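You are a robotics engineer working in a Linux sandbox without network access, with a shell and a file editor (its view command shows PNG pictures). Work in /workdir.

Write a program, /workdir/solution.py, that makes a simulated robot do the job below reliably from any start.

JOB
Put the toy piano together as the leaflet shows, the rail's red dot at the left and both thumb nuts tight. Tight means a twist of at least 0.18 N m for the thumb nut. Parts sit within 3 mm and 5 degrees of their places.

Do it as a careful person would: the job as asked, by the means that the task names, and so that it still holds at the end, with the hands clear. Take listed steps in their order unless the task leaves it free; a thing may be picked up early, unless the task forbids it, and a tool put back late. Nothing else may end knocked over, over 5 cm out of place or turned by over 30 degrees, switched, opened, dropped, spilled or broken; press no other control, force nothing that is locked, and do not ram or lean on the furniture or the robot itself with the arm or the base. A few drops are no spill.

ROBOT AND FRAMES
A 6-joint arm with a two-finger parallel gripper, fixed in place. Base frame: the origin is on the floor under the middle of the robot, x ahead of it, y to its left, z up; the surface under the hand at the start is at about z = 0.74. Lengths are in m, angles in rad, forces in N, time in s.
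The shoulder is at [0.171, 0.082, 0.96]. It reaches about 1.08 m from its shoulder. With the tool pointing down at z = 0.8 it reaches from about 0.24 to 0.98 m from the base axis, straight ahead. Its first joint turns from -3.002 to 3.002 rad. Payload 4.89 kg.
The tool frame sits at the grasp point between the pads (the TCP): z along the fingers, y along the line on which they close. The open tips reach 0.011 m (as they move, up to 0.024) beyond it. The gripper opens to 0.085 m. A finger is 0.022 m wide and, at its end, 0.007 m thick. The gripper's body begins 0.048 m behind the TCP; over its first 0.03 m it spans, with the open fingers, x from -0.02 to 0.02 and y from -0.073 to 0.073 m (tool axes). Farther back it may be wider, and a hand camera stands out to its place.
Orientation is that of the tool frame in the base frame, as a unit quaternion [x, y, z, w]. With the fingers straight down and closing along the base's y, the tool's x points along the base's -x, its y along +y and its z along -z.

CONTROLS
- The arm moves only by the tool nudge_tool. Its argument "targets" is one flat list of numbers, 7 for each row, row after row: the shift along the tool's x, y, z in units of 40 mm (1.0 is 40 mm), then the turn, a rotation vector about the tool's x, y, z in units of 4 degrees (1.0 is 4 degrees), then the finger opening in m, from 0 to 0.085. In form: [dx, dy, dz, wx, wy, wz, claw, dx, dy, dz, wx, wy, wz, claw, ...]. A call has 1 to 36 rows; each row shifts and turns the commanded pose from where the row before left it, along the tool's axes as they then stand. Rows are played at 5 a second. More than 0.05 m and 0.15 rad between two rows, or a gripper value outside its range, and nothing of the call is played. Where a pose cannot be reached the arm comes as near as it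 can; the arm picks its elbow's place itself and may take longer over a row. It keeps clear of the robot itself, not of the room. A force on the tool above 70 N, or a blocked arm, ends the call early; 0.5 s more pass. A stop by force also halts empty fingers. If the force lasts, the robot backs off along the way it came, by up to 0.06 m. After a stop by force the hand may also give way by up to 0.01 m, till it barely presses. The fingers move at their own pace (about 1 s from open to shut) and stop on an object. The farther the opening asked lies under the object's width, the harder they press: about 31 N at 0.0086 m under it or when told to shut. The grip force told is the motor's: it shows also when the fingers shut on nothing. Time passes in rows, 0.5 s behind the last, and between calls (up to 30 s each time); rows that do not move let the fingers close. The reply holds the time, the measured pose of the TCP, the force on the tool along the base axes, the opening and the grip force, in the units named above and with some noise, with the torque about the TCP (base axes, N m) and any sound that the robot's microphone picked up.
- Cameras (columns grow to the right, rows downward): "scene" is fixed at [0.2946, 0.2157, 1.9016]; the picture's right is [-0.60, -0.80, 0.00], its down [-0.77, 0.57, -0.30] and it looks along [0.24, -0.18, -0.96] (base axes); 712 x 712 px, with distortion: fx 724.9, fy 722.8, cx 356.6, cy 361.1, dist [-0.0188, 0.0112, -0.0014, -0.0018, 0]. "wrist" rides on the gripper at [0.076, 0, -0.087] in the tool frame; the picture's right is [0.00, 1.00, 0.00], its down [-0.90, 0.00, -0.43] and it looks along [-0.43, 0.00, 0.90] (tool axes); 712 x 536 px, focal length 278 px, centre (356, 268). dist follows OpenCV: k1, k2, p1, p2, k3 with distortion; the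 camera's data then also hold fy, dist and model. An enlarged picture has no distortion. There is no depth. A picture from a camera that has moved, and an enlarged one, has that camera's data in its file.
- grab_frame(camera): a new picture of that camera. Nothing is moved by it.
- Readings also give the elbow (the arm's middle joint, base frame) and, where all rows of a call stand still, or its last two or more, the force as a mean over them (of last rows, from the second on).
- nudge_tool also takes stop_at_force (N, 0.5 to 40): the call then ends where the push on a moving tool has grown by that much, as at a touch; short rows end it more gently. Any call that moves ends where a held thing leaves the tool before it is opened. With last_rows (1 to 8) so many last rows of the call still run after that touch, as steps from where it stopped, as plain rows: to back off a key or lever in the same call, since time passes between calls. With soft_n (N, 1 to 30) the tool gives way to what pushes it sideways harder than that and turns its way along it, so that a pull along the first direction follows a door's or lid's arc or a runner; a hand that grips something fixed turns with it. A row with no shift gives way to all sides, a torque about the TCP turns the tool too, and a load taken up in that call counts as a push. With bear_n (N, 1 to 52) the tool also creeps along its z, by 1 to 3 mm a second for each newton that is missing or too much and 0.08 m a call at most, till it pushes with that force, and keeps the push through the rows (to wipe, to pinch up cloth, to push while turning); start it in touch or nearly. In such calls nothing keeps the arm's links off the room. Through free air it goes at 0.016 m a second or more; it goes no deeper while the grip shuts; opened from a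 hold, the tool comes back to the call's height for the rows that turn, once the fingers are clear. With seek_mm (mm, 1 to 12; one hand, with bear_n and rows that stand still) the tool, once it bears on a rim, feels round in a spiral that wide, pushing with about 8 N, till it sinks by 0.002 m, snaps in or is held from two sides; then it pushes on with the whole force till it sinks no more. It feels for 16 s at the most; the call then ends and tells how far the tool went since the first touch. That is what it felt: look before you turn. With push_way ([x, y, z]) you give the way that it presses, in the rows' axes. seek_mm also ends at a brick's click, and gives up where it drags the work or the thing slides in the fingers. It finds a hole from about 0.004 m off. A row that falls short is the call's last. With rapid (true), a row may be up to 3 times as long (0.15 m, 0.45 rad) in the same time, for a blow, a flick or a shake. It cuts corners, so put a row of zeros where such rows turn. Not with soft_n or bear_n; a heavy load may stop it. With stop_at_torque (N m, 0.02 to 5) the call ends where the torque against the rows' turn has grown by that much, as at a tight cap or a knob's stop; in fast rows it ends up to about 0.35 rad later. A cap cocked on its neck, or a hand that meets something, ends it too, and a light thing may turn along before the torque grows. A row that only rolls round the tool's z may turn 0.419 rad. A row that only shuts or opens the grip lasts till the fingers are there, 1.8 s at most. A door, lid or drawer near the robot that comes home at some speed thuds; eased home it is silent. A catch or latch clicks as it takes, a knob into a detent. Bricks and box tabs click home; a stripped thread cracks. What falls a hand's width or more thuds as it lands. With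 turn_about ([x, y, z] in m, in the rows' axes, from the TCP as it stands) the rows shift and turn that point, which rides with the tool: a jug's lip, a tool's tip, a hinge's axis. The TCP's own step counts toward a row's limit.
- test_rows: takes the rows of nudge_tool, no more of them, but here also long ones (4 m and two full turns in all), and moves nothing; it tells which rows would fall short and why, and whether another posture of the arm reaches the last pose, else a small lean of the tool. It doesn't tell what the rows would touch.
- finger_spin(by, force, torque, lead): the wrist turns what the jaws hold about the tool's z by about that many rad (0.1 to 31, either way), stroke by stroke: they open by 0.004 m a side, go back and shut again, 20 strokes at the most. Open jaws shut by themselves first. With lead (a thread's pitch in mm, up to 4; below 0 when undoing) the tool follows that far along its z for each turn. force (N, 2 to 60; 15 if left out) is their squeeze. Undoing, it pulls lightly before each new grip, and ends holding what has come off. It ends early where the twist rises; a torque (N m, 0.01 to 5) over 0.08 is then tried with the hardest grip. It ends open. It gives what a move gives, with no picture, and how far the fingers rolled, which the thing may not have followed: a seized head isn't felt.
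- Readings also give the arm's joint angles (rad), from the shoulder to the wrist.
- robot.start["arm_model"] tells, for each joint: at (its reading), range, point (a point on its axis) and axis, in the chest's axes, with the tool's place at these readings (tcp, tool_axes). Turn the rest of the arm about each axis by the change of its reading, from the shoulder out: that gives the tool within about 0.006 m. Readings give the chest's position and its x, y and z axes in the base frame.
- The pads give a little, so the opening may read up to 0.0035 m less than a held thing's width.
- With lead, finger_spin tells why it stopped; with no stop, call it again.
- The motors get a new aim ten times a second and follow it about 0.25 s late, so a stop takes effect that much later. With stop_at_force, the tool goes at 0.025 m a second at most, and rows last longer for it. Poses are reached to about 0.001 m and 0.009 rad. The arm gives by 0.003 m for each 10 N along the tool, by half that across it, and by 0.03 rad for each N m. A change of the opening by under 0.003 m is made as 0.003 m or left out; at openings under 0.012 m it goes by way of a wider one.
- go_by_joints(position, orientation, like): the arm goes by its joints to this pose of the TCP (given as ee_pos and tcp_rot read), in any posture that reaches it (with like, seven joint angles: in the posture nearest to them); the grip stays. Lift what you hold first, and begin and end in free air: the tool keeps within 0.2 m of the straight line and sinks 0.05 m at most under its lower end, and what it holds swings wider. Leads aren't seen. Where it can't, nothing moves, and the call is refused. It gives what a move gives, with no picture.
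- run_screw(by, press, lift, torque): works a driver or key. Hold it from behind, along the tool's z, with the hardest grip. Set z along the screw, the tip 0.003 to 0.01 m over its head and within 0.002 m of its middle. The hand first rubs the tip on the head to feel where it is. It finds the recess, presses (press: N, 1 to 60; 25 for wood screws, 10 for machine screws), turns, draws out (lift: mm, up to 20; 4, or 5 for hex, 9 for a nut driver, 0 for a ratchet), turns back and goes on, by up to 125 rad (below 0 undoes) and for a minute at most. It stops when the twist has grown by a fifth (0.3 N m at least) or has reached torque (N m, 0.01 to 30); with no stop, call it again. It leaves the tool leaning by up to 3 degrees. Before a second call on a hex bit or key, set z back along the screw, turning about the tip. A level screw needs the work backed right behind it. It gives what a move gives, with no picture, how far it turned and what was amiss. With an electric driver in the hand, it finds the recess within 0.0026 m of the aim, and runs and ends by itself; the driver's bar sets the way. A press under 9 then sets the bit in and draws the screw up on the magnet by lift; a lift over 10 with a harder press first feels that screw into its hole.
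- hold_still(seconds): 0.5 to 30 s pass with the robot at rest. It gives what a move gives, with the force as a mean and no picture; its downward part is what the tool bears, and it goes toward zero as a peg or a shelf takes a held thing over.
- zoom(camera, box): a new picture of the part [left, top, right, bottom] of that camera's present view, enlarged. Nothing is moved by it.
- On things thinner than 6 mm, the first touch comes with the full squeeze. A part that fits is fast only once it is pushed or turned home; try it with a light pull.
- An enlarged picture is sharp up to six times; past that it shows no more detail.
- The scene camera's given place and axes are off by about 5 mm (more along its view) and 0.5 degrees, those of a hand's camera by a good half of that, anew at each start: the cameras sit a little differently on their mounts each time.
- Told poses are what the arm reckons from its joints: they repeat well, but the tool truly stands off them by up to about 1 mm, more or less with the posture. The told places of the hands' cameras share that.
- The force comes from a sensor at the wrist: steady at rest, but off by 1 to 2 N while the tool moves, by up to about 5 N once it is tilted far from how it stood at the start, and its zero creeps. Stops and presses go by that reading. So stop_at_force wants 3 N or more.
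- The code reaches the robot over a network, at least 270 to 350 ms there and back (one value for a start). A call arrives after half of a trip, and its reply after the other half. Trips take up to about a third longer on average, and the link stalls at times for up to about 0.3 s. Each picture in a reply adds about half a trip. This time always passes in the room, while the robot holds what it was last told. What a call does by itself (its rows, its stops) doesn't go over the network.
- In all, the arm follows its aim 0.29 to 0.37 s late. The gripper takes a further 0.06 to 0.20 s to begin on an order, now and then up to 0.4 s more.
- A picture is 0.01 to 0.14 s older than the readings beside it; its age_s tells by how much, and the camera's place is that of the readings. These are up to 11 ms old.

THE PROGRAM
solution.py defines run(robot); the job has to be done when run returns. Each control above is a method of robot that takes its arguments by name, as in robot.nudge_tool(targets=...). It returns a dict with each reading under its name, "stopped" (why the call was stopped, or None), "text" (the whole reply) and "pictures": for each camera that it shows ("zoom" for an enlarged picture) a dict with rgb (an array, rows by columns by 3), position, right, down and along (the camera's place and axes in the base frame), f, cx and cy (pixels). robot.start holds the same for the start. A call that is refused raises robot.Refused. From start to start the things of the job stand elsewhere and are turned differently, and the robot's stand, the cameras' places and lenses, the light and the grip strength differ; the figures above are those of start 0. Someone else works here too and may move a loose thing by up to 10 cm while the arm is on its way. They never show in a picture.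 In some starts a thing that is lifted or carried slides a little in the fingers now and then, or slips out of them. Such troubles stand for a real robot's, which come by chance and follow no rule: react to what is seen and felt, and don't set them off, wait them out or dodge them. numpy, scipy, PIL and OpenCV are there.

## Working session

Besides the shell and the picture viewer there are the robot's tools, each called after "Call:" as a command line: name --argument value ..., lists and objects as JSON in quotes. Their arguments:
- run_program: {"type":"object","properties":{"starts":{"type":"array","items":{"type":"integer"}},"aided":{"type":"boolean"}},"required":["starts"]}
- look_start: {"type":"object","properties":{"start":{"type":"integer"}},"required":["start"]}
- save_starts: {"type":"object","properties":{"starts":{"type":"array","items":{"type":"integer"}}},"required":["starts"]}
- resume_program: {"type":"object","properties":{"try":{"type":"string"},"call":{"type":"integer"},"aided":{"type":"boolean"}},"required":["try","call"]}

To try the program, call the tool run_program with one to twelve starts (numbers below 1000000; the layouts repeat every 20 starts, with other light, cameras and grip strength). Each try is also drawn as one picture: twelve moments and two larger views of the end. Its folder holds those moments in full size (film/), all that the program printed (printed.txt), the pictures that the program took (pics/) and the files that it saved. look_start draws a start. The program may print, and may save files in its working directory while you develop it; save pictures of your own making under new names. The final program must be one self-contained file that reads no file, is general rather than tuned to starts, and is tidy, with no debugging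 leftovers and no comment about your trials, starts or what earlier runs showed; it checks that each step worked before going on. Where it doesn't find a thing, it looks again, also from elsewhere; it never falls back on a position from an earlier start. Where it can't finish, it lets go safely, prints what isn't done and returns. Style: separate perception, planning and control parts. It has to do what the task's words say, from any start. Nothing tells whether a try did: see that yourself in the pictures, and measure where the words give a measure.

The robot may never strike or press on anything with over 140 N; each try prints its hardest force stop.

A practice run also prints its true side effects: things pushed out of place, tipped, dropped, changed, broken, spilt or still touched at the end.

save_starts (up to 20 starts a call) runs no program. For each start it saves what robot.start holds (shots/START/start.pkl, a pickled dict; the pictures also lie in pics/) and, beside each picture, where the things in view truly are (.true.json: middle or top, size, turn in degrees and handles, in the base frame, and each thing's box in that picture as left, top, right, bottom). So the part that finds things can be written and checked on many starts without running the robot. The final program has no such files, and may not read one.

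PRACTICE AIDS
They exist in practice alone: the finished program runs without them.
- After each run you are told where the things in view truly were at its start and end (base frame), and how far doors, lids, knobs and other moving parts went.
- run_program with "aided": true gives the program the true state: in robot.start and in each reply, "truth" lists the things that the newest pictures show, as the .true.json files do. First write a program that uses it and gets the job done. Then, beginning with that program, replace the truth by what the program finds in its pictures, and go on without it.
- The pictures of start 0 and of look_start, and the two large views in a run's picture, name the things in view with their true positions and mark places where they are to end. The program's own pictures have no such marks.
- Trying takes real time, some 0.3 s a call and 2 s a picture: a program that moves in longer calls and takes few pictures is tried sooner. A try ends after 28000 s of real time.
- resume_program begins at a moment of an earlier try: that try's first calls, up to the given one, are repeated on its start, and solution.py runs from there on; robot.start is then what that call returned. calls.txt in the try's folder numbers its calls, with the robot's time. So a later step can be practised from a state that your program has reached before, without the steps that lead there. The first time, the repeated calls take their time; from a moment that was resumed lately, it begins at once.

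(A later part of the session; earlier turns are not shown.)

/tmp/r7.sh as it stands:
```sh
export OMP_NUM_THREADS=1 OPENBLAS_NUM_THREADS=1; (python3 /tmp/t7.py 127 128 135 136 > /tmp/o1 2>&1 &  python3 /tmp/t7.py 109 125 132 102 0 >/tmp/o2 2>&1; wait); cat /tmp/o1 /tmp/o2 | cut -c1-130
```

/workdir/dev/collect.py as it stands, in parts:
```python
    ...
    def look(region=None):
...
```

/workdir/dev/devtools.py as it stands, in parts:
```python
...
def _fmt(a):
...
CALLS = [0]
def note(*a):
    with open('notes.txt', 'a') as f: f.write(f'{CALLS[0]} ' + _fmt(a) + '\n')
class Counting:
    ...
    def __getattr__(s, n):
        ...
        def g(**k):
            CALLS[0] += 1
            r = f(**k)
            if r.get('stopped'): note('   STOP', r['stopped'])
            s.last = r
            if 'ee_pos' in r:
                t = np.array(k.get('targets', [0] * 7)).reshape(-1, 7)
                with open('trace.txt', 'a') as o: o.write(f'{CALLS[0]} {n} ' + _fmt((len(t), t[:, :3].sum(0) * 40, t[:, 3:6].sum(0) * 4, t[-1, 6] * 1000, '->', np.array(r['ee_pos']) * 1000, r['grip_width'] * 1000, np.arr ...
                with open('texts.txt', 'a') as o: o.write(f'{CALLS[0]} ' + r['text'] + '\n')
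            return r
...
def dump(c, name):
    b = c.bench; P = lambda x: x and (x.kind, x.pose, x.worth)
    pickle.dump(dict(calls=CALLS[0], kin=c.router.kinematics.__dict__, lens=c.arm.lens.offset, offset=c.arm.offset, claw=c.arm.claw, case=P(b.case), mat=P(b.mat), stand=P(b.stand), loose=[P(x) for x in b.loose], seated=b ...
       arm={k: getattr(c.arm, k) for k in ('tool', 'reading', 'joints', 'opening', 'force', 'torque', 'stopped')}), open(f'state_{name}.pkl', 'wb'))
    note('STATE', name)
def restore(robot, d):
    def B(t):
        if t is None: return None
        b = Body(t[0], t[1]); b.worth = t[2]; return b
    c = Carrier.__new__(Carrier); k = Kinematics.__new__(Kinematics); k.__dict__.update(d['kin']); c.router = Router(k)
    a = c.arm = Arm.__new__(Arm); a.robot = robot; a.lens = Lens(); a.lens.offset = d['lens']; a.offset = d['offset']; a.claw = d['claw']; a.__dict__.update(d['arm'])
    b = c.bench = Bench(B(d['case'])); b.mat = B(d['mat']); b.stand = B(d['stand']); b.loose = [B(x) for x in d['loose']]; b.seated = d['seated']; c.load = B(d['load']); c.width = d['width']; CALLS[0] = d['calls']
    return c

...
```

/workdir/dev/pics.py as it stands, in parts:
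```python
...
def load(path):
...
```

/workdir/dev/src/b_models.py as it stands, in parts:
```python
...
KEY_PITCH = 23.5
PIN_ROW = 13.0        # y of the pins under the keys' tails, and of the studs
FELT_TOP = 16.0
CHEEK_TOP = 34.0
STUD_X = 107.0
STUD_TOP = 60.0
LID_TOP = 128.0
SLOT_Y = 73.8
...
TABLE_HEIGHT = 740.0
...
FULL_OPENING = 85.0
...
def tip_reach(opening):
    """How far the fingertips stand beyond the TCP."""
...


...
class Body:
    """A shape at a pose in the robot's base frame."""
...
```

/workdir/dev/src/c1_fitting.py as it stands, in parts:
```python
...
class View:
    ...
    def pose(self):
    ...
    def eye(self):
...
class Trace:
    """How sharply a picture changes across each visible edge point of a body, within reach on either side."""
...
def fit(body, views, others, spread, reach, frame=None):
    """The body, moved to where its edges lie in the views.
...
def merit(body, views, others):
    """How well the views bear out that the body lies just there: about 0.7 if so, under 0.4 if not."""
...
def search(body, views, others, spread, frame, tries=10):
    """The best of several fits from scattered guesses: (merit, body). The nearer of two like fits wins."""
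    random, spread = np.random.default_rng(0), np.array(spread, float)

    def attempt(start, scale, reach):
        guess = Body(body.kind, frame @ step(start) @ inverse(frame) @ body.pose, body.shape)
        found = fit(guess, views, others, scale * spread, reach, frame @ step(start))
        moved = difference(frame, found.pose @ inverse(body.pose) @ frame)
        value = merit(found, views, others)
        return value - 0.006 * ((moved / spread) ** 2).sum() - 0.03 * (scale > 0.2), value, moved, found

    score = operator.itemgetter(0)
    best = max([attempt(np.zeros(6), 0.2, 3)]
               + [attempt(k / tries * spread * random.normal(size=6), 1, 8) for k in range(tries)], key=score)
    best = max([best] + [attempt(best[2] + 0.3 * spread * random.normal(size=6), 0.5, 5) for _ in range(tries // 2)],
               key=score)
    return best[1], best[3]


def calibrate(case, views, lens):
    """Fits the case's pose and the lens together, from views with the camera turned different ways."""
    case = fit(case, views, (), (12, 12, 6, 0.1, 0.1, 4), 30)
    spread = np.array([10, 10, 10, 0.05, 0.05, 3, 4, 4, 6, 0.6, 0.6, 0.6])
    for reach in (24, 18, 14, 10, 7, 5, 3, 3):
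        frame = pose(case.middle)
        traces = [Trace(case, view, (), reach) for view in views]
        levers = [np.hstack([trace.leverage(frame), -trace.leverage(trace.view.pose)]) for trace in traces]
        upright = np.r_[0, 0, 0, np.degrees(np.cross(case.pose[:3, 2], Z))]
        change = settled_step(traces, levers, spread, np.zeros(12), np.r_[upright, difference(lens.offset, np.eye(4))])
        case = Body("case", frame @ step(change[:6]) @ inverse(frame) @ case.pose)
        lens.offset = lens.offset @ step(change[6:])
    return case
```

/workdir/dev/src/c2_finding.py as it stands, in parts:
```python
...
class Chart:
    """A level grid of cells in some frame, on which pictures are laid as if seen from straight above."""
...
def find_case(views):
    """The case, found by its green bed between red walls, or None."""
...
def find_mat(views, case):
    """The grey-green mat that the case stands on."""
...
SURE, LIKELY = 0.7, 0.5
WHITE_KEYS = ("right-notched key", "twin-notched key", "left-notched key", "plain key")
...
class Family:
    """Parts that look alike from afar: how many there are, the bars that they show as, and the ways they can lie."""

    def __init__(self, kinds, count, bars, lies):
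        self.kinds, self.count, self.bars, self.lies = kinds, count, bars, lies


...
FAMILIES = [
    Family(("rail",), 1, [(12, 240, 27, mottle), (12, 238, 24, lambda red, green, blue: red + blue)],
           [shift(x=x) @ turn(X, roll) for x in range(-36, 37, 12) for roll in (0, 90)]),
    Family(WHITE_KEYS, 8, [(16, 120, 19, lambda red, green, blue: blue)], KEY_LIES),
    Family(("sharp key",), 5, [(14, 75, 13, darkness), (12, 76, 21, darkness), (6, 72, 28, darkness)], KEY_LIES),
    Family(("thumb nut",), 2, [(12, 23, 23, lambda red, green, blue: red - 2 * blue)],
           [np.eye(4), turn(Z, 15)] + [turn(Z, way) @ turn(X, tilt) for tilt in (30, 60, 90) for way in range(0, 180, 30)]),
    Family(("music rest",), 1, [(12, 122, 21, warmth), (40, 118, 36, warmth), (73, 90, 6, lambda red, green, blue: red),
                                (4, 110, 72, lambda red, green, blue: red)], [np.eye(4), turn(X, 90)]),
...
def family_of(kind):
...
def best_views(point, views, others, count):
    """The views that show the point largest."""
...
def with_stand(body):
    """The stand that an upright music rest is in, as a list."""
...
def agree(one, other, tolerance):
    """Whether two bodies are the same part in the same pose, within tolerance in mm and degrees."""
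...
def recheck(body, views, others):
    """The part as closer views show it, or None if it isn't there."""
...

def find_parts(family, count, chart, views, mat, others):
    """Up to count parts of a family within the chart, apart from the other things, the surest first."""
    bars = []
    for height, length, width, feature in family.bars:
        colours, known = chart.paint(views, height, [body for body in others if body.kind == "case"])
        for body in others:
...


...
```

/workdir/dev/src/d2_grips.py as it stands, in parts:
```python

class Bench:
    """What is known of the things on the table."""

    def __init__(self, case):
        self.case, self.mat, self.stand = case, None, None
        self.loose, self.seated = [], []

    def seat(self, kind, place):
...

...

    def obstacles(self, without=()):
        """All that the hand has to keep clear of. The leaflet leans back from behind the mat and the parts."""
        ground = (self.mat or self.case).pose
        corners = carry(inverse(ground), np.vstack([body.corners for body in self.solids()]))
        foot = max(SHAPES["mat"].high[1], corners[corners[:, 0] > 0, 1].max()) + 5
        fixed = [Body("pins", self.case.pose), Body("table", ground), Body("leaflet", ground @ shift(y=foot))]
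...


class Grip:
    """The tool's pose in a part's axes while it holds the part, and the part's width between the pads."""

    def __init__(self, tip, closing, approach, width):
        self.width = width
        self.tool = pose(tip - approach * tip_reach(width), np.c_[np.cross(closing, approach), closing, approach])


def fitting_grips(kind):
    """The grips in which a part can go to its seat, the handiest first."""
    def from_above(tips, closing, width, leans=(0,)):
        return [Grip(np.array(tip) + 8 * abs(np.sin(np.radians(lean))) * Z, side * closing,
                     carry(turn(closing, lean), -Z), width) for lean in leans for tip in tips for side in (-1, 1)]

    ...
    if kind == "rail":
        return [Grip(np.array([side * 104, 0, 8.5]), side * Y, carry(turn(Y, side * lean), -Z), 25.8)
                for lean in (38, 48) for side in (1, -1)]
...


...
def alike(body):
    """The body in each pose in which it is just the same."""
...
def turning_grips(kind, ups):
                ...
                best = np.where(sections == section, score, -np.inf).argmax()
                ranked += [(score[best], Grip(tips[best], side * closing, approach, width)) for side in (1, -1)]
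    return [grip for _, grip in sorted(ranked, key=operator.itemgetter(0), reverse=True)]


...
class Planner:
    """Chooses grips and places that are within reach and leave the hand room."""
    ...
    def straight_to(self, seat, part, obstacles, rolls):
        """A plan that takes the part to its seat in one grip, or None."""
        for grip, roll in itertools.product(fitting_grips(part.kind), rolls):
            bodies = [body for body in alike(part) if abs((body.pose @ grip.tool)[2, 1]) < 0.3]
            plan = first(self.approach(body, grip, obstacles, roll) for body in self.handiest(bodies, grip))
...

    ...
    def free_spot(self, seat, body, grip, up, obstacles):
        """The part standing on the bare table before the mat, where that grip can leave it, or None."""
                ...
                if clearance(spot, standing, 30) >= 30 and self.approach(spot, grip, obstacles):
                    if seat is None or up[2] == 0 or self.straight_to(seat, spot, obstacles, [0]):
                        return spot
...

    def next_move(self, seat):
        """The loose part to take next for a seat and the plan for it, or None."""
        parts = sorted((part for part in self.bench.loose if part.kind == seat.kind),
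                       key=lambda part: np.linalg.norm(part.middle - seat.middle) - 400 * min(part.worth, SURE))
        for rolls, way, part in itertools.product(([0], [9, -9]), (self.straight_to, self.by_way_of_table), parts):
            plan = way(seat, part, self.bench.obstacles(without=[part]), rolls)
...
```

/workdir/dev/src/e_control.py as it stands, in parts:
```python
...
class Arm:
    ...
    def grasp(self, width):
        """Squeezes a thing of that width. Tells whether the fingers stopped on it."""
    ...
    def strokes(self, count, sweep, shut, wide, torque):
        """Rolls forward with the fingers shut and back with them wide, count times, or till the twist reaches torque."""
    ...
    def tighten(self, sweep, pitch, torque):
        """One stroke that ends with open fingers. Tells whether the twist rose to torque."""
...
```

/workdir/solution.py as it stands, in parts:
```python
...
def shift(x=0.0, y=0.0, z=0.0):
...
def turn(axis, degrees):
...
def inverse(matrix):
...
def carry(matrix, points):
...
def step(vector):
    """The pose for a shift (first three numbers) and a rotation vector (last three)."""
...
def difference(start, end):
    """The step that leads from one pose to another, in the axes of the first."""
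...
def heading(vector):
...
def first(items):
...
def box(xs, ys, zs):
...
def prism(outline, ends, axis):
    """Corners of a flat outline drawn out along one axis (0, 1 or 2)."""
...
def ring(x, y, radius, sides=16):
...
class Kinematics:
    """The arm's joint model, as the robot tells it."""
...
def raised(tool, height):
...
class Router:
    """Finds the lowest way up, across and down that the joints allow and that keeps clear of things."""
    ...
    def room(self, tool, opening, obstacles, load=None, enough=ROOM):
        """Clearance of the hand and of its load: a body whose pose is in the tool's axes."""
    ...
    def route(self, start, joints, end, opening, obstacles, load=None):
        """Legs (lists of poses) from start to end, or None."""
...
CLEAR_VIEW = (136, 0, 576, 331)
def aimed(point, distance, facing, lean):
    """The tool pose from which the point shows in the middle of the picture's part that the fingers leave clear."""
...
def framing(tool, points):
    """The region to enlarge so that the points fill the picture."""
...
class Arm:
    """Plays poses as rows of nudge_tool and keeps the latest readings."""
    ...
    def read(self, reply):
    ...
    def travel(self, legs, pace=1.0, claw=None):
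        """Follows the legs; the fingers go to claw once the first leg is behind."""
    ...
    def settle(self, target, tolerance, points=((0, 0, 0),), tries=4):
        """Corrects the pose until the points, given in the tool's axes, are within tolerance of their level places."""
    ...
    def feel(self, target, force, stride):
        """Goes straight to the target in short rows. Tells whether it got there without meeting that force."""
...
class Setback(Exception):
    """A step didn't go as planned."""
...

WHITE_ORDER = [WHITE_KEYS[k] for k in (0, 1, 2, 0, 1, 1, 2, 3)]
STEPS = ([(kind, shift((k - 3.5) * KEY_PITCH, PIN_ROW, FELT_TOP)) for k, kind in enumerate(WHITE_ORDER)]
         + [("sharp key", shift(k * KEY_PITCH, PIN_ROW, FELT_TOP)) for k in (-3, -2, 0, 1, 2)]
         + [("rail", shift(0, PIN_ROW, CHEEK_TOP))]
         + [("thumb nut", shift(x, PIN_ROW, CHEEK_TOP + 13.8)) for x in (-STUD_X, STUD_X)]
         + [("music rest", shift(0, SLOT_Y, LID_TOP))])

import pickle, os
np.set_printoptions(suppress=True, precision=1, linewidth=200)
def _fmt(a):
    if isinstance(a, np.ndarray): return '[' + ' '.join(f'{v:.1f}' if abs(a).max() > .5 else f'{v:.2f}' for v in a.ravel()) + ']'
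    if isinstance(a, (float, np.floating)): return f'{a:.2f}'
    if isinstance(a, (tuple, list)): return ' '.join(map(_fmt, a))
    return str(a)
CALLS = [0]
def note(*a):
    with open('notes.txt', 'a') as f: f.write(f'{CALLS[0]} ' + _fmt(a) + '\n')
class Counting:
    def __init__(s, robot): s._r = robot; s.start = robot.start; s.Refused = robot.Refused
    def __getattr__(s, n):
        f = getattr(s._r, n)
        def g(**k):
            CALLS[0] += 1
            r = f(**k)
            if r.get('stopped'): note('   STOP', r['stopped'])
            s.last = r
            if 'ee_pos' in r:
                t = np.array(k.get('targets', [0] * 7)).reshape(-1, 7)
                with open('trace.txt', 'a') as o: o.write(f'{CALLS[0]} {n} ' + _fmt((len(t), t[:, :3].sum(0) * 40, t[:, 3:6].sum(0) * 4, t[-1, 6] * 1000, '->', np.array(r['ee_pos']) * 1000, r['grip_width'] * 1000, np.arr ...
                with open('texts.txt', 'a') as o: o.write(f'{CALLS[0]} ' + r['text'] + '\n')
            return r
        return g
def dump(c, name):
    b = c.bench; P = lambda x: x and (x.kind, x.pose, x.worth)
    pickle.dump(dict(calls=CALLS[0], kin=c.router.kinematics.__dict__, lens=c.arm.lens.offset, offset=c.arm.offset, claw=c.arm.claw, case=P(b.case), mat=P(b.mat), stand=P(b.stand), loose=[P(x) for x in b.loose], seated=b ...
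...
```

```bash
cd /workdir; cat > dev/src/f_job.py <<'EOF'


class Carrier:
    """Takes the hand, and the part in it, about the bench."""

    def __init__(self, robot):
        self.arm, self.router = Arm(robot), Router(Kinematics(robot.start))
        self.bench, self.load, self.width = Bench(), None, None

    @property
    def held(self):
        """The load where it is now."""
        return Body(self.load.kind, self.arm.tool @ self.load.pose)

    def try_to_go(self, target, claw=None):
        """Tells whether there was a route."""
        arm = self.arm
        opening = self.width if self.load else max(arm.opening, claw or 0)
        legs = self.router.route(arm.tool, arm.joints, target, opening, self.bench.obstacles(), self.load)
        if legs and not arm.travel(legs, 0.7 if self.load else 1.0, claw):
            raise Setback(f"stopped on the way: {arm.stopped}")
        return bool(legs)

    def go(self, target, claw=None):
        if not self.try_to_go(target, claw):
            raise Setback("there is no route")

    def photograph(self, points):
        """An enlarged view of the points."""
        return self.arm.photograph(framing(self.arm.tool, points), self.width)

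    def view_from_afar(self, point, distance, facing, lean):
        """Brings the camera to bear on a point, that way or else from the robot's side. Tells whether it could."""
        outward, obstacles = self.router.kinematics.bearing(point), self.bench.obstacles()
        ways = ((facing, lean), (facing + 20, lean), (outward, 8), (outward, 18), (outward, 30))
        tools = (aimed(point, distance + farther, *way) for way in ways for farther in (0, 45, 90))
        return any(self.router.room(tool, FULL_OPENING, obstacles, enough=25) >= 25
                   and self.try_to_go(tool, FULL_OPENING) for tool in tools)

    def views_around(self, points, distance, ways):
        """Enlarged views of the points from each way (degrees aside from the player's side, lean) that is open."""
        middle, facing = (points.min(axis=0) + points.max(axis=0)) / 2, heading(self.bench.case.pose[:3, 1])
        views = [self.photograph(points) for aside, lean in ways
                 if self.view_from_afar(middle, distance, facing + aside, lean)]
        if not views:
            raise Setback("the camera can't be brought to bear")
        return views


# =============================================================================
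# The job: looking for the parts, fitting them, and what to do after a setback.
# =============================================================================

class Scout:
    """Looks for things and keeps the bench up to date."""

    STATIONS = [(x, y, 0) for y, xs in ((-230, (-390, -130, 130, 390)), (-80, (480, 240, -240, -480)),
                                        (70, (-390, -190, 190, 390))) for x in xs]
    THREE_SIDES = ((0, 0), (-60, 28), (60, 28))

    def __init__(self, carrier):
        self.carrier, self.arm, self.bench = carrier, carrier.arm, carrier.bench
        self.survey_ways = itertools.cycle(((0, -5), (45, 8), (-45, 8)))

    def spot_case(self):
        """The case as seen from high up, or None."""
        views = []
        for bearing in (-25, -70, 20, 65):
            if self.carrier.view_from_afar(carry(turn(Z, bearing), (650, 0, TABLE_HEIGHT)), 600, bearing, -5):
                views.append(self.arm.photograph())
                case = find_case(views)
                if case:
                    return case
        return None

    def find_piano(self):
        """Measures the case, and the lens with it, from five sides."""
        bench = self.bench
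        for attempt in range(3):
            if attempt or bench.case is None:
                bench.case = self.spot_case() or bench.case
            if bench.case:
                views = self.carrier.views_around(bench.case.corners, 280, ((0, 5), (-65, 10), (0, 28), (65, 10), (0, -17)))
                bench.case = calibrate(bench.case, views, bench.solids()[1:], self.arm.lens)
                note("case", merit(bench.case, views, bench.solids()[1:]), difference(np.eye(4), self.arm.lens.offset))
                if merit(bench.case, views, bench.solids()[1:]) > LIKELY:
                    return
        raise Setback("the piano's case wasn't found")

    def survey(self):
        """Looks over the whole bench for the loose parts, each time from another side, and closely at doubtful ones."""
        bench, views = self.bench, []
        aside, lean = next(self.survey_ways)
        for station in carry(bench.case.pose, self.STATIONS):
            if self.carrier.view_from_afar(station, 330, heading(bench.case.pose[:3, 1]) + aside, lean):
                views.append(self.arm.photograph(CLEAR_VIEW))
        bench.mat = bench.mat or find_mat(views, bench.case)
        self.confirm(list(bench.loose), views)
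        self.find_missing(Chart(bench.case.pose, (-580, 580), (-340, 170), 1.5), views)
        for body in list(bench.loose):
            if body in bench.loose and doubtful(body):
                self.inspect(body.middle, 45)
        bench.stand = bench.stand or first(stand for body in bench.loose for stand in with_stand(body))

    def inspect(self, point, radius):
        """Looks closely, from three sides, at what lies within radius of a point."""
        bench = self.bench
        ground = bench.case.pose @ pose(carry(inverse(bench.case.pose), point) * (1, 1, 0))
        near = [body for body in bench.loose if np.linalg.norm((body.middle - point)[:2]) < radius]
        scene = np.vstack([carry(ground, prism(ring(0, 0, radius + 30), [10], 2))] + [body.corners for body in near])
        views = self.carrier.views_around(scene, 160 + radius, self.THREE_SIDES)
        self.confirm(near, views)
        self.find_missing(Chart(ground, (-radius - 70, radius + 70), (-radius - 70, radius + 70), 1.5), views)

    def confirm(self, bodies, views):
        """Forgets those of the bodies that the views leave in doubt."""
        bench = self.bench
        for body in bodies:
            bench.loose.remove(body)
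            near = best_views(body.middle, views, bench.solids(), 3)
            seen = recheck(body, near, bench.solids()) if near else body
            if seen and not doubtful(seen):
                bench.loose.append(seen)

    def find_missing(self, chart, views):
        bench = self.bench
        for family in FAMILIES:
            count = bench.missing(family)
            if count > 0:
                found = find_parts(family, count, chart, views, bench.mat, bench.solids())
                bench.loose += found
                note("found", len(found), "of", count, *[(b.kind[:5], b.worth, carry(inverse(bench.case.pose), b.middle).round(), b.pose[2, :3]) for b in found if count < 2 or doubtful(b)])

    def look_at_seat(self, seat):
        """The part at a seat as it is seen from here or, in doubt, from three sides more; None if it isn't seen."""
        views, solids = [self.carrier.photograph(seat.corners)], self.bench.solids()
        found = find_at_seat(seat, views, solids)
        note("  check", found and (found.worth, difference(seat.pose, found.pose)))
        if found is None or not is_home(found, seat):
            views += self.carrier.views_around(seat.corners, 200, self.THREE_SIDES)
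            found = find_at_seat(seat, views, solids)
            note("  check again", found and (found.worth, difference(seat.pose, found.pose)))
        return found


class Fitter:
    """Takes parts and puts them in their places."""

    THREAD_PITCH, NUT_TORQUE = 1.0, 0.28

    def __init__(self, carrier):
        self.carrier, self.arm, self.bench = carrier, carrier.arm, carrier.bench
        self.planner = Planner(carrier.router, self.bench)
        self.scene = None

    def fetch(self, seat):
        """Ends holding a part for the seat. Keeps in scene the place where it last dealt with a part."""
        for _ in range(8):
            self.scene = None
            move = self.planner.next_move(seat)
            if move is None:
                raise Setback(f"there is no {seat.kind} that can be taken")
            part, plan = move
            self.scene = part.middle
            self.carrier.go(plan.tool @ shift(z=-Planner.STAND_OFF), plan.opening)
            view = self.carrier.photograph(part.corners)
            self.bench.loose.remove(part)
            seen = recheck(part, [view], self.bench.solids())
            note("seen", seen and (seen.kind, seen.worth, difference(part.pose, seen.pose)), plan.spot and plan.spot.pose[2, :3], plan.opening - plan.grip.width)
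            if seen is None:
                raise Setback(f"the {part.kind} isn't where it was")
            same = min(alike(seen), key=lambda body: np.abs(difference(plan.body.pose, body.pose)[3:]).max())
            if not agree(same, plan.body, 10):
                self.bench.loose.append(seen)
                continue
            self.take(same, plan.grip, same.pose @ inverse(plan.body.pose) @ plan.tool)
            if plan.spot is None:
                return
            self.set_down(plan.spot)
        raise Setback(f"couldn't get hold of a {seat.kind}")

    def take(self, body, grip, tool):
        arm, carrier = self.arm, self.carrier
        arm.move(tool @ shift(z=-22), 0.6)
        arm.settle(tool @ shift(z=-22), 0.9)
        if not arm.feel(tool, 8, 5):
            arm.move(arm.tool @ shift(z=-40), 0.5)
            raise Setback("the fingers met something")
        arm.settle(tool, 0.9)
        off = difference(tool, arm.tool) * (1, 0, 1, 0, 1, 0)
        if not arm.grasp(grip.width):
            note("take", off, arm.opening - grip.width, arm.force)
            arm.grip(arm.opening + 10)
            arm.move(arm.tool @ shift(z=-40), 0.5)
            raise Setback("the grip failed")
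        note("take", off, arm.opening - grip.width, arm.force)
        carrier.load, carrier.width = Body(body.kind, inverse(grip.tool @ step(off))), grip.width
        if not arm.move(raised(arm.tool, 25), 0.3):
            raise Setback(f"stopped on lifting: {arm.stopped}")

    def measure(self, with_case=False):
        """Finds how the load sits in the hand, and where the case stands."""
        carrier, bench = self.carrier, self.bench
        around = carrier.held.corners
        if with_case:
            around = np.vstack([around + offset for offset in box((-25, 25), (-25, 25), (-20, 0))]
                               + [carrier.held.middle + box((-55, 55), (-55, 55), [-30])])
        view = carrier.photograph(around)
        held, solids = carrier.held, bench.solids()
        pads = self.arm.tool @ shift(z=tip_reach(carrier.width) - 3)
        found = search(held, [view], solids, (2.5, 0.5, 1.5, 1.5, 3, 1), pads)
        note("  held", found.worth, difference(pads, found.pose @ inverse(held.pose) @ pads), self.arm.force)
        if found.worth < LIKELY:
            found = search(held, [view], solids, (6, 0.5, 5, 2, 12, 1), pads, 24)
            note("  held again", found.worth, difference(pads, found.pose @ inverse(held.pose) @ pads))
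        if found.worth < 0.4:
            raise Setback(f"the {held.kind} isn't seen in the hand")
        carrier.load = Body(held.kind, inverse(self.arm.tool) @ found.pose)
        if with_case:
            others = [found, *solids[1:]]
            case = fit(bench.case, [view], others, (1.5, 1.5, 0.3, 0.02, 0.02, 0.3), 4)
            note("  case", merit(case, [view], others), difference(bench.case.pose, case.pose))
            if merit(case, [view], others) > 0.3:
                bench.case = case

    def let_go(self, margin):
        """Opens the fingers by margin a side and draws them back."""
        arm, carrier = self.arm, self.carrier
        self.scene = carrier.held.middle
        arm.grip(carrier.width + 2 * margin)
        carrier.load = carrier.width = None
        arm.move(arm.tool @ shift(z=-45), 0.4)

    def set_down(self, spot, measured=True):
        """Leaves the load in the pose of spot, and sees how it has come to lie."""
        arm, carrier = self.arm, self.carrier
        carrier.go(raised(spot.pose @ inverse(carrier.load.pose), 25))
        if measured:
            self.measure()
        tool = spot.pose @ inverse(carrier.load.pose)
        touched = not (arm.feel(raised(tool, 6), 4, 4) and arm.feel(raised(tool, -2), 4, 1))
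        note("  down", touched, difference(spot.pose, carrier.held.pose), arm.force)
        self.let_go(5)
        seen = recheck(spot, [carrier.photograph(spot.corners)], self.bench.solids())
        note("  lies", seen and (seen.kind, seen.worth, difference(spot.pose, seen.pose)))
        if seen is None:
            raise Setback(f"the {spot.kind} didn't stay as it was put down")
        self.bench.loose.append(seen)

    def put_aside(self):
        """Frees the hand: at a free spot if there is one, else on whatever is below."""
        arm, carrier = self.arm, self.carrier
        spot = self.planner.resting_place(carrier.held, Grip(inverse(carrier.load.pose), carrier.width))
        if spot and carrier.try_to_go(raised(spot.pose @ inverse(carrier.load.pose), 25)):
            self.set_down(spot, measured=False)
        else:
            arm.feel(raised(arm.tool, -400), 4, 4)
            self.let_go(5)

    def lower_into(self, place):
        """Lowers the load onto its pins or into its slot, trying anew whenever it lands on an edge."""
        arm, carrier, bench = self.arm, self.carrier, self.bench
        holes, entry, goal, enough = insertion(carrier.load.kind)

        def over(height):
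            return raised(bench.case.pose @ place @ inverse(carrier.load.pose), height)

        def heights():
            return carry(inverse(bench.case.pose @ place) @ carrier.held.pose, holes)[:, 2]

        carrier.go(over(entry + 12))
        for attempt in range(9):
            if attempt % 2 == 0:
                self.measure(with_case=True)
            if not attempt:
                arm.feel(over(entry), 6, 4)
            n = CALLS[0]
            ok = arm.settle(over(entry), 0.5, carry(carrier.load.pose, holes), 10)
            note("  aim", ok, CALLS[0] - n, carry(inverse(bench.case.pose @ place) @ carrier.held.pose, holes) - holes)
            free = arm.feel(over(goal), 5, 2)
            note("  low", free, carry(inverse(bench.case.pose @ place) @ carrier.held.pose, holes) - holes, arm.force, arm.torque)
            if heights().max() < enough:
                return
            arm.move(over(entry + 1), 0.3)
        raise Setback(f"the {carrier.load.kind} doesn't go in")

    def screw_down(self, place):
        """Lets go of the nut on its stud, runs it down in light strokes that spare the piano's back, and tightens it."""
        arm, carrier = self.arm, self.carrier
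        seat, grip = self.bench.case.pose @ place, fitting_grips("thumb nut")[0]
        height, middle = difference(seat, carrier.held.pose)[2], -10 * np.sign(place[0, 3])
        self.scene, carrier.load, carrier.width = carrier.held.middle, None, None

        def open_at(roll):
            tool = raised(seat @ grip.tool, max(0, height)) @ turn(Z, roll)
            arm.grip(grip.width + 6)
            arm.move(tool)
            arm.settle(tool, 0.7, tries=2)

        for _ in range(20):
            open_at(middle - 30)
            ran_free = arm.strokes(4, 60, grip.width - 3, grip.width + 6.5, 0.13)
            note("  strokes", ran_free, height, difference(seat @ grip.tool, arm.tool), arm.opening, arm.force, arm.torque * 100)
            height -= self.THREAD_PITCH * (4 if ran_free else 2) / 6
            if not ran_free:
                open_at(middle - 15)
                tight = arm.tighten(28, self.THREAD_PITCH, self.NUT_TORQUE)
                note("  tighten", tight, difference(seat @ grip.tool, arm.tool), arm.stopped)
                if tight:
                    arm.move(raised(seat @ grip.tool, 45), 0.4)
                    return
        open_at(0)
        arm.move(raised(seat @ grip.tool, 45), 0.4)
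        raise Setback("the thumb nut doesn't get tight")


class Job:
    """The leaflet's steps in their order, each one checked and, after a setback, tried again."""

    TRIES = 6

    def __init__(self, robot):
        self.carrier = Carrier(robot)
        self.arm, self.bench = self.carrier.arm, self.carrier.bench
        self.scout, self.fitter = Scout(self.carrier), Fitter(self.carrier)

    def take_stock(self, surveys):
        self.scout.find_piano()
        for _ in range(surveys):
            self.scout.survey()
            if self.bench.complete:
                return

    def fit_part(self, kind, place):
        bench, fitter = self.bench, self.fitter
        fitter.fetch(bench.seat(kind, raised(place, 12 * (kind == "thumb nut"))))
        fitter.lower_into(place)
        if kind == "thumb nut":
            fitter.screw_down(place)
        else:
            fitter.let_go(2.5)
        seat = bench.seat(kind, place)
        found = self.scout.look_at_seat(seat)
        if found is None or not is_home(found, seat):
            bench.loose += [found] * bool(found)
            raise Setback(f"the {kind} isn't home")
        bench.seated.append((kind, place))

    def free_hand(self):
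        """Puts down what is held. Tells where a part was last dealt with, if anywhere."""
        carrier = self.carrier
        if carrier.load and self.arm.hold is None:
            self.fitter.scene, carrier.load, carrier.width = carrier.held.middle, None, None
        self.arm.move(raised(self.arm.tool, 40), 0.4)
        if carrier.load:
            self.fitter.put_aside()
        return self.fitter.scene

    def recover(self, thoroughly):
        scene = self.free_hand()
        if scene is not None:
            self.scout.inspect(scene, 110)
        if scene is None or thoroughly or not self.bench.complete:
            self.take_stock(1)

    def carry_out(self, kind, place):
        """Tells whether the step was done."""
        for attempt in range(self.TRIES):
            try:
                if attempt:
                    self.recover(thoroughly=attempt % 3 == 0)
                self.fit_part(kind, place)
                return True
            except Setback as setback:
                print(f"Setback with the {kind}: {setback}")
                note("SETBACK", setback)
        return False

    def withdraw(self):
        self.free_hand()
        self.arm.move(raised(self.arm.tool, 60), 0.6)


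def run(robot):
    job = Job(robot)
    try:
        job.take_stock(2)
        dump(job.carrier, "survey")
        for _, kind, place in STEPS:
            note("==", _)
            if not job.carry_out(kind, place):
                break
            dump(job.carrier, len(job.bench.seated))
        job.withdraw()
    except Setback as setback:
        print(f"Gave up: {setback}")
    left = [name for name, _, _ in STEPS[len(job.bench.seated):]]
    print("Not done: " + ", ".join(left) if left else "The piano is put together.")
EOF
python3 - <<'EOF'
p='/workdir/dev/src/d2_grips.py'; s=open(p).read()
s=s.replace('''class Bench:
    """What is known of the things on the table."""

    def __init__(self, case):
        self.case, self.mat, self.stand = case, None, None
        self.loose, self.seated = [], []
''','''WHITE_ORDER = [WHITE_KEYS[k] for k in (0, 1, 2, 0, 1, 1, 2, 3)]
STEPS = ([(f"white key {k + 1}", kind, shift((k - 3.5) * KEY_PITCH, PIN_ROW, FELT_TOP)) for k, kind in enumerate(WHITE_ORDER)]
         + [(f"sharp key {k + 1}", "sharp key", shift(gap * KEY_PITCH, PIN_ROW, FELT_TOP))
            for k, gap in enumerate((-3, -2, 0, 1, 2))]
         + [("rail", "rail", shift(0, PIN_ROW, CHEEK_TOP))]
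         + [(f"{side} thumb nut", "thumb nut", shift(x, PIN_ROW, RAIL_TOP)) for side, x in (("left", -STUD_X), ("right", STUD_X))]
         + [("music rest", "music rest", shift(0, SLOT_Y, LID_TOP))])


def insertion(kind):
    """A part's points that must be aimed, and their heights over the seat: just clear, aimed for, and low enough."""
    if kind in WHITE_KEYS:
        return np.array([(0, 0, 0), (0, -89, 0)]), 19, 13.5, 15
    return {"sharp key": (np.array([(0, 0, 0), (0, -51, 0)]), 19, 11.5, 13),
            "rail": (np.array([(-STUD_X, 0, 0), (STUD_X, 0, 0)]), 29, 18, 19.5),
            "thumb nut": (np.zeros((1, 3)), 15, 2, 9.5),
            "music rest": (np.array([(-55, 0, 0), (55, 0, 0)]), 15, 2, 5)}[kind]


class Bench:
    """What is known of the things on the table."""

    def __init__(self):
        self.case, self.mat, self.stand = None, None, None
        self.loose, self.seated = [], []

    def missing(self, family):
        known = [kind for kind, _ in self.seated] + [body.kind for body in self.loose]
        return family.count - sum(kind in family.kinds for kind in known)

    @property
    def complete(self):
        return not any(self.missing(family) > 0 for family in FAMILIES)
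''')
s=s.replace('''behind the mat and the parts."""
''','''behind the mat and the parts."""
        if self.case is None:
            return []
''')
old=s[s.index('class Grip:'):s.index('def fitting_grips')]
s=s.replace(old,'''class Grip:
    """The tool's pose in a part's axes while it holds the part, and the part's width between the pads."""

    def __init__(self, tool, width):
        self.tool, self.width = tool, width

    @classmethod
    def at(cls, tip, closing, approach, width):
        return cls(pose(tip - approach * tip_reach(width), np.c_[np.cross(closing, approach), closing, approach]), width)


''')
s=s.replace("Grip(np.array(tip)","Grip.at(np.array(tip)").replace("Grip(np.array([side","Grip.at(np.array([side").replace("Grip(tips[best]","Grip.at(tips[best]")
s=s.replace('''                     carry(turn(closing, lean)''','''                        carry(turn(closing, lean)''')
s=s.replace('''    def next_move(self, seat):
        """The loose part to take next for a seat and the plan for it, or None."""
        parts = sorted((part for part in self.bench.loose if part.kind == seat.kind),
                       key=lambda part: np.linalg.norm(part.middle - seat.middle) - 400 * min(part.worth, SURE))
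''','''    def resting_place(self, body, grip):
        """Where a part that is held in that grip can be left, or None."""
        if body.kind == "music rest" and self.bench.stand:
            return Body(body.kind, self.bench.stand.pose)
        up = max(np.vstack([np.eye(3), -np.eye(3)]), key=lambda axis: body.pose[2, :3] @ axis)
        return self.free_spot(None, body, grip, up, self.bench.obstacles())

    def next_move(self, seat):
        """The loose part to take next for a seat and the plan for it, or None."""
        parts = sorted((part for part in self.bench.loose if part.kind == seat.kind),
                       key=lambda part: np.linalg.norm(part.middle - seat.middle) + 150 * doubtful(part))
        parts = parts or [part for part in self.bench.loose if part.kind in family_of(seat.kind).kinds and part.pose[2, 2] < 0.7]
''')
s=s.replace('''        for grip, roll in itertools.product(fitting_grips(part.kind), rolls):
            bodies''','''        for grip, roll in itertools.product(fitting_grips(part.kind) * (part.kind == seat.kind), rolls):
            bodies''')
s=s.replace("if seat is None or up[2] == 0 or self.straight_to","if seat is None or up[2] == 0 or seat.kind != spot.kind or self.straight_to")
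open(p,'w').write(s)

p='/workdir/dev/src/b_models.py'; s=open(p).read()
s=s.replace("STUD_X = 107.0","RAIL_TOP = 47.8\nSTUD_X = 107.0")
open(p,'w').write(s)

p='/workdir/dev/src/c1_fitting.py'; s=open(p).read()
s=s.replace('''"""The best of several fits from scattered guesses: (merit, body). The nearer of two like fits wins."""''','''"""The best of several fits from scattered guesses. The nearer of two like fits wins."""''')
s=s.replace('''        value = merit(found, views, others)
        return value - 0.006 * ((moved / spread) ** 2).sum() - 0.03 * (scale > 0.2), value, moved, found
''','''        found.worth = merit(found, views, others)
        return found.worth - 0.006 * ((moved / spread) ** 2).sum() - 0.03 * (scale > 0.2), moved, found
''')
s=s.replace("attempt(best[2] + 0.3","attempt(best[1] + 0.3").replace("    return best[1], best[3]","    return best[2]")
s=s.replace("def calibrate(case, views, lens):","def calibrate(case, views, others, lens):").replace("case = fit(case, views, (), (12, 12, 6","case = fit(case, views, others, (12, 12, 6").replace("traces = [Trace(case, view, (), reach)","traces = [Trace(case, view, others, reach)")
open(p,'w').write(s)

p='/workdir/dev/src/c2_finding.py'; s=open(p).read()
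s=s.replace('''def find_parts(''','''def doubtful(body):
    """Whether a loose part calls for a closer look."""
    return body.worth < family_of(body.kind).sure or body.pose[2, 2] < 0.97


def find_at_seat(seat, views, others):
    """The part on its pins or, failing that, anyhow near its seat; None if it isn't seen."""
    frame = pose(seat.middle)
    found = search(seat, views, others, (0.5, 0.5, 4, 3, 1.5, 8 if seat.kind == "thumb nut" else 0.4), frame)
    if found.worth < LIKELY:
        found = search(Body(seat.kind, raised(seat.pose, 10)), views, others, (4, 4, 7, 6, 10, 4), frame, 30)
    return found if found.worth > 0.45 else None


def is_home(body, seat):
    return (np.linalg.norm(body.middle - seat.middle) < 2.6
            and np.abs(difference(seat.pose, body.pose)[3:5]).max() < 4)


def find_parts(''')
s=s.replace('''    """Parts that look alike from afar: how many there are, the bars that they show as, and the ways they can lie."""

    def __init__(self, kinds, count, bars, lies):
        self.kinds, self.count, self.bars, self.lies = kinds, count, bars, lies''','''    """Parts that look alike from afar.

    How many there are, the worth that leaves no doubt, the bars that they show as, and the ways they can lie.
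    """

    def __init__(self, kinds, count, sure, bars, lies):
        self.kinds, self.count, self.sure, self.bars, self.lies = kinds, count, sure, bars, lies''')
s=s.replace('Family(("rail",), 1,','Family(("rail",), 1, 0.75,').replace("Family(WHITE_KEYS, 8,","Family(WHITE_KEYS, 8, 0.8,").replace('Family(("sharp key",), 5,','Family(("sharp key",), 5, 0.65,').replace('Family(("thumb nut",), 2,','Family(("thumb nut",), 2, 0.7,').replace('Family(("music rest",), 1,','Family(("music rest",), 1, 0.65,')
open(p,'w').write(s)

p='/workdir/dev/devtools.py'; s=open(p).read()
s=s.replace("b = c.bench = Bench(B(d['case'])); b.mat","b = c.bench = Bench(); b.case = B(d['case']); a.hold = d.get('hold'); b.mat").replace("claw=c.arm.claw,","claw=c.arm.claw, hold=c.arm.hold,")
s=s.replace("f.write(f'{CALLS[0]} ' + _fmt(a)","f.write(f'{CALLS[0]} ' + _fmt(a)").replace("    note('STATE', name)\n","")
s=s.replace("            s.last = r\n","            s.last = r\n            if 'sound' in r.get('text', ''): note('   SOUND', [l for l in r['text'].split('\\n') if 'sound' in l])\n")
s+='''
def job_of(c):
    j = Job.__new__(Job); j.carrier = c; j.arm, j.bench = c.arm, c.bench; j.scout, j.fitter = Scout(c), Fitter(c); return j
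_run = run
def run(robot):
    _run(Counting(robot))
'''
open(p,'w').write(s)
EOF
cat > dev/x4.py <<'EOF'

def run(robot):
    robot = Counting(robot)
    job = Job(robot); job.take_stock(2); dump(job.carrier, 'survey')
    for name, kind, place in STEPS[13:]:
        note('==', name)
        if not job.carry_out(kind, place): break
        dump(job.carrier, len(job.bench.seated))
    job.withdraw()
EOF
dev/build.sh devtools.py x4.py; sed -i 's/bench=Bench(case);/bench=Bench(); bench.case=case;/' /tmp/t10.py; python3 -m pyflakes solution.py | head; bash /tmp/r7.sh
```

```text
== 127  0.59 sharp key          [-405. -146.    1.] up [-0.99 -0.14  0.03] sharp pi [ 0.8 -0.1  5.4] 115 90
   0.95 0.92 0.59 0.82 0.87 60 s
== 128  0.72 left-notched key   [  25. -160.    1.] up [ 1.   -0.07 -0.01] right-no [ 0.8 -0.5  0.5] -170 90
  0.68 sharp key          [-481.  -29.   -3.] up [ 1.  0. -0.] sharp pi [0.8 0.7 0.8] 69 90
   0.80 0.72 0.68 0.79 0.82 72 s
== 135  0.89 right-notched key  [219. -64.  10.] up [0. 0. 1.] right-no [ 1.7 -0.4  2.7] 0 0
  0.86 twin-notched key   [-272.  -66.    9.] up [-0.02 -0.01  1.  ] twin-not [2.2 0.7 2.6] 0 0
  0.65 sharp key          [ 427. -151.   -3.] up [ 1.   -0.    0.02] sharp pi [ 1.8 -1.   1.7] 104 90
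  0.58 thumb nut          [-475.   55.    4.] up [-0.   -1.    0.01]
   0.85 0.86 0.65 0.58 0.84 71 s
== 136  0.64 plain key          [ -17. -158.    2.] up [-1.    0.07 -0.01] right-no [ 0.3 -0.6  1. ] 6 90
   MISSING sharp key
   0.94 0.64 0.77 0.82 0.88 69 s
== 109  0.54 music rest         [-233.   50.   38.] up [ 0.01 -0.02  1.  ] music re [-5.  -5.7 -0.7] 180 0
   0.95 0.81 0.77 0.77 0.54 58 s
== 125   0.95 0.93 0.79 0.68 0.95 63 s
== 132  0.59 thumb nut          [-469.  111.    3.] up [-0.22  0.51  0.84]
   0.91 0.86 0.70 0.59 0.85 59 s
== 102  0.66 thumb nut          [-468.  110.    2.] up [-0.   -0.47  0.88]
   0.93 0.88 0.75 0.66 0.82 58 s
== 0   0.94 0.90 0.80 0.81 0.92 48 s
python3.13: No module named pyflakes
```

Call:
run_program --starts '[102,109,135]'

```text
start 102: the program ran to its end; ended at 792 s after 275 calls; force stops 0; side effects: none; picture: runs/019_start102/film.png
truly, at the start (base frame, m): toy piano case middle [0.462, -0.491, 0.819], turned -135.0 degrees; right-notched piano key middle [0.262, -0.599, 0.757], turned -133.0 degrees; twin-notched piano key middle [0.534, -0.328, 0.757], turned -137.0 degrees; left-notched piano key middle [0.645, -0.216, 0.757], turned -133.0 degrees; right-notched piano key middle [0.571, -0.29, 0.757], turned -137.0 degrees; twin-notched piano key middle [0.174, -0.713, 0.757], turned -60.0 degrees; twin-notched piano key middle [0.609, -0.253, 0.757], turned -137.0 degrees; left-notched piano key middle [0.299, -0.562, 0.757], turned -133.0 degrees; plain piano key middle [0.225, -0.636, 0.757], turned -137.0 degrees; sharp piano key middle [0.651, -0.148, 0.763], turned 41.0 degrees; sharp piano key middle [0.75, -0.192, 0.763], turned -61.0 degrees; sharp piano key middle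 [0.548, -0.112, 0.754], turned 175.0 degrees; sharp piano key middle [0.099, -0.571, 0.754], turned 157.0 degrees; sharp piano key middle [0.101, -0.683, 0.763], turned 177.0 degrees; key rail middle [0.297, -0.721, 0.756], turned -135.0 degrees; music rest middle [0.668, -0.356, 0.787], turned -135.0 degrees
truly, at the end (base frame, m): toy piano case middle [0.463, -0.49, 0.819], turned -135.0 degrees; right-notched piano key middle [0.262, -0.599, 0.757], turned -133.0 degrees; twin-notched piano key middle [0.534, -0.328, 0.757], turned -137.0 degrees; left-notched piano key middle [0.645, -0.216, 0.757], turned -133.0 degrees; right-notched piano key middle [0.571, -0.29, 0.757], turned -137.0 degrees; twin-notched piano key middle [0.174, -0.713, 0.757], turned -60.0 degrees; twin-notched piano key middle [0.608, -0.253, 0.757], turned -137.0 degrees; left-notched piano key middle [0.299, -0.562, 0.757], turned -133.0 degrees; plain piano key middle [0.225, -0.636, 0.757], turned -137.0 degrees; sharp piano key middle [0.651, -0.148, 0.763], turned 41.0 degrees; sharp piano key middle [0.75, -0.192, 0.763], turned -61.0 degrees; sharp piano key middle [0.548, -0.112, 0.754], turned 175.0 degrees; sharp piano key middle [0.099, -0.571, 0.754], turned 157.0 degrees; sharp piano key middle [0.101, -0.683, 0.763], turned 177.0 degrees; key rail middle [0.471, -0.5, 0.79], turned -135.0 degrees; music rest middle [0.667, -0.356, 0.787], turned -135.0 degrees
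Setback with the rail: the fingers met something
Setback with the thumb nut: the thumb nut isn't where it was
Setback with the thumb nut: the thumb nut isn't where it was
Setback with the thumb nut: the thumb nut isn't where it was
Setback with the thumb nut: there is no thumb nut that can be taken
Setback with the thumb nut: the thumb nut isn't where it was
Setback with the thumb nut: the thumb nut isn't where it was

start 109: the program ran to its end; ended at 734 s after 261 calls; force stops 0; side effects: none; picture: runs/019_start109/film.png
truly, at the start (base frame, m): toy piano case middle [0.498, -0.526, 0.819], turned -135.0 degrees; right-notched piano key middle [0.298, -0.635, 0.757], turned -133.0 degrees; twin-notched piano key middle [0.569, -0.363, 0.757], turned -137.0 degrees; left-notched piano key middle [0.681, -0.251, 0.757], turned -133.0 degrees; right-notched piano key middle [0.607, -0.325, 0.757], turned -137.0 degrees; twin-notched piano key middle [0.167, -0.826, 0.757], turned -132.0 degrees; twin-notched piano key middle [0.656, -0.295, 0.757], turned -138.0 degrees; left-notched piano key middle [0.301, -0.56, 0.757], turned -145.0 degrees; plain piano key middle [0.261, -0.671, 0.757], turned -137.0 degrees; sharp piano key middle [0.688, -0.207, 0.763], turned -141.0 degrees; sharp piano key middle [0.549, -0.198, 0.754], turned -84.0 degrees; sharp piano key middle [0.768, -0.164, 0.763], turned -134.0 degrees; sharp piano key middle [0.248, -0.735, 0.763], turned 43.0 degrees; sharp piano key middle [0.116, -0.582, 0.754], turned -38.0 degrees; key rail middle [0.333, -0.756, 0.756], turned -135.0 degrees; music rest middle [0.703, -0.391, 0.787], turned -135.0 degrees
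truly, at the end (base frame, m): toy piano case middle [0.499, -0.525, 0.819], turned -135.0 degrees; right-notched piano key middle [0.298, -0.635, 0.757], turned -133.0 degrees; twin-notched piano key middle [0.569, -0.363, 0.757], turned -137.0 degrees; left-notched piano key middle [0.681, -0.251, 0.757], turned -133.0 degrees; right-notched piano key middle [0.607, -0.325, 0.757], turned -137.0 degrees; twin-notched piano key middle [0.167, -0.826, 0.757], turned -132.0 degrees; twin-notched piano key middle [0.656, -0.295, 0.757], turned -138.0 degrees; left-notched piano key middle [0.301, -0.56, 0.757], turned -145.0 degrees; plain piano key middle [0.261, -0.671, 0.757], turned -137.0 degrees; sharp piano key middle [0.688, -0.207, 0.763], turned -141.0 degrees; sharp piano key middle [0.549, -0.198, 0.754], turned -84.0 degrees; sharp piano key middle [0.768, -0.165, 0.763], turned -134.0 degrees; sharp piano key middle [0.248, -0.735, 0.763], turned 43.0 degrees; sharp piano key middle [0.116, -0.582, 0.754], turned -38.0 degrees; key rail middle [0.507, -0.535, 0.79], turned -135.0 degrees; music rest middle [0.551, -0.578, 0.915], turned -135.0 degrees
Setback with the rail: the fingers met something

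start 135: the program ran to its end; ended at 1778 s after 761 calls; force stops 0; side effects: none; picture: runs/019_start135/film.png
truly, at the start (base frame, m): toy piano case middle [0.427, -0.526, 0.819], turned -135.0 degrees; right-notched piano key middle [0.227, -0.635, 0.757], turned -133.0 degrees; twin-notched piano key middle [0.498, -0.363, 0.757], turned -137.0 degrees; left-notched piano key middle [0.576, -0.186, 0.757], turned -117.0 degrees; right-notched piano key middle [0.536, -0.325, 0.757], turned -137.0 degrees; twin-notched piano key middle [0.143, -0.7, 0.757], turned 60.0 degrees; twin-notched piano key middle [0.573, -0.288, 0.757], turned -137.0 degrees; left-notched piano key middle [0.264, -0.597, 0.757], turned -133.0 degrees; plain piano key middle [0.19, -0.671, 0.757], turned -137.0 degrees; sharp piano key middle [0.581, -0.066, 0.754], turned -54.0 degrees; sharp piano key middle [0.675, -0.167, 0.763], turned -107.0 degrees; sharp piano key middle [0.755, -0.215, 0.763], turned -52.0 degrees; sharp piano key middle [0.127, -0.779, 0.763], turned -102.0 degrees; sharp piano key middle [0.019, -0.72, 0.745], turned -142.0 degrees; key rail middle [0.25, -0.853, 0.756], turned 39.0 degrees; music rest middle [0.632, -0.391, 0.787], turned -135.0 degrees
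truly, at the end (base frame, m): toy piano case middle [0.429, -0.525, 0.819], turned -135.0 degrees; right-notched piano key middle [0.227, -0.635, 0.757], turned -133.0 degrees; twin-notched piano key middle [0.499, -0.363, 0.757], turned -137.0 degrees; left-notched piano key middle [0.576, -0.186, 0.757], turned -117.0 degrees; right-notched piano key middle [0.536, -0.326, 0.757], turned -137.0 degrees; twin-notched piano key middle [0.144, -0.701, 0.757], turned 60.0 degrees; twin-notched piano key middle [0.574, -0.288, 0.757], turned -137.0 degrees; left-notched piano key middle [0.265, -0.597, 0.757], turned -133.0 degrees; plain piano key middle [0.19, -0.672, 0.757], turned -137.0 degrees; sharp piano key middle [0.581, -0.066, 0.754], turned -54.0 degrees; sharp piano key middle [0.675, -0.167, 0.763], turned -107.0 degrees; sharp piano key middle [0.755, -0.216, 0.763], turned -52.0 degrees; sharp piano key middle [0.127, -0.779, 0.763], turned -102.0 degrees; sharp piano key middle [0.019, -0.72, 0.745], turned -142.0 degrees; key rail middle [0.439, -0.535, 0.79], turned -135.0 degrees; music rest middle [0.636, -0.389, 0.792], turned -135.0 degrees
Setback with the thumb nut: the thumb nut doesn't go in
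Setback with the thumb nut: the thumb nut doesn't go in
Setback with the thumb nut: the thumb nut doesn't go in
Setback with the thumb nut: the part slipped out of the fingers
Setback with the music rest: the music rest doesn't go in
Setback with the music rest: there is no music rest that can be taken
Setback with the music rest: there is no music rest that can be taken
Setback with the music rest: there is no music rest that can be taken
Setback with the music rest: there is no music rest that can be taken
Setback with the music rest: there is no music rest that can be taken
```

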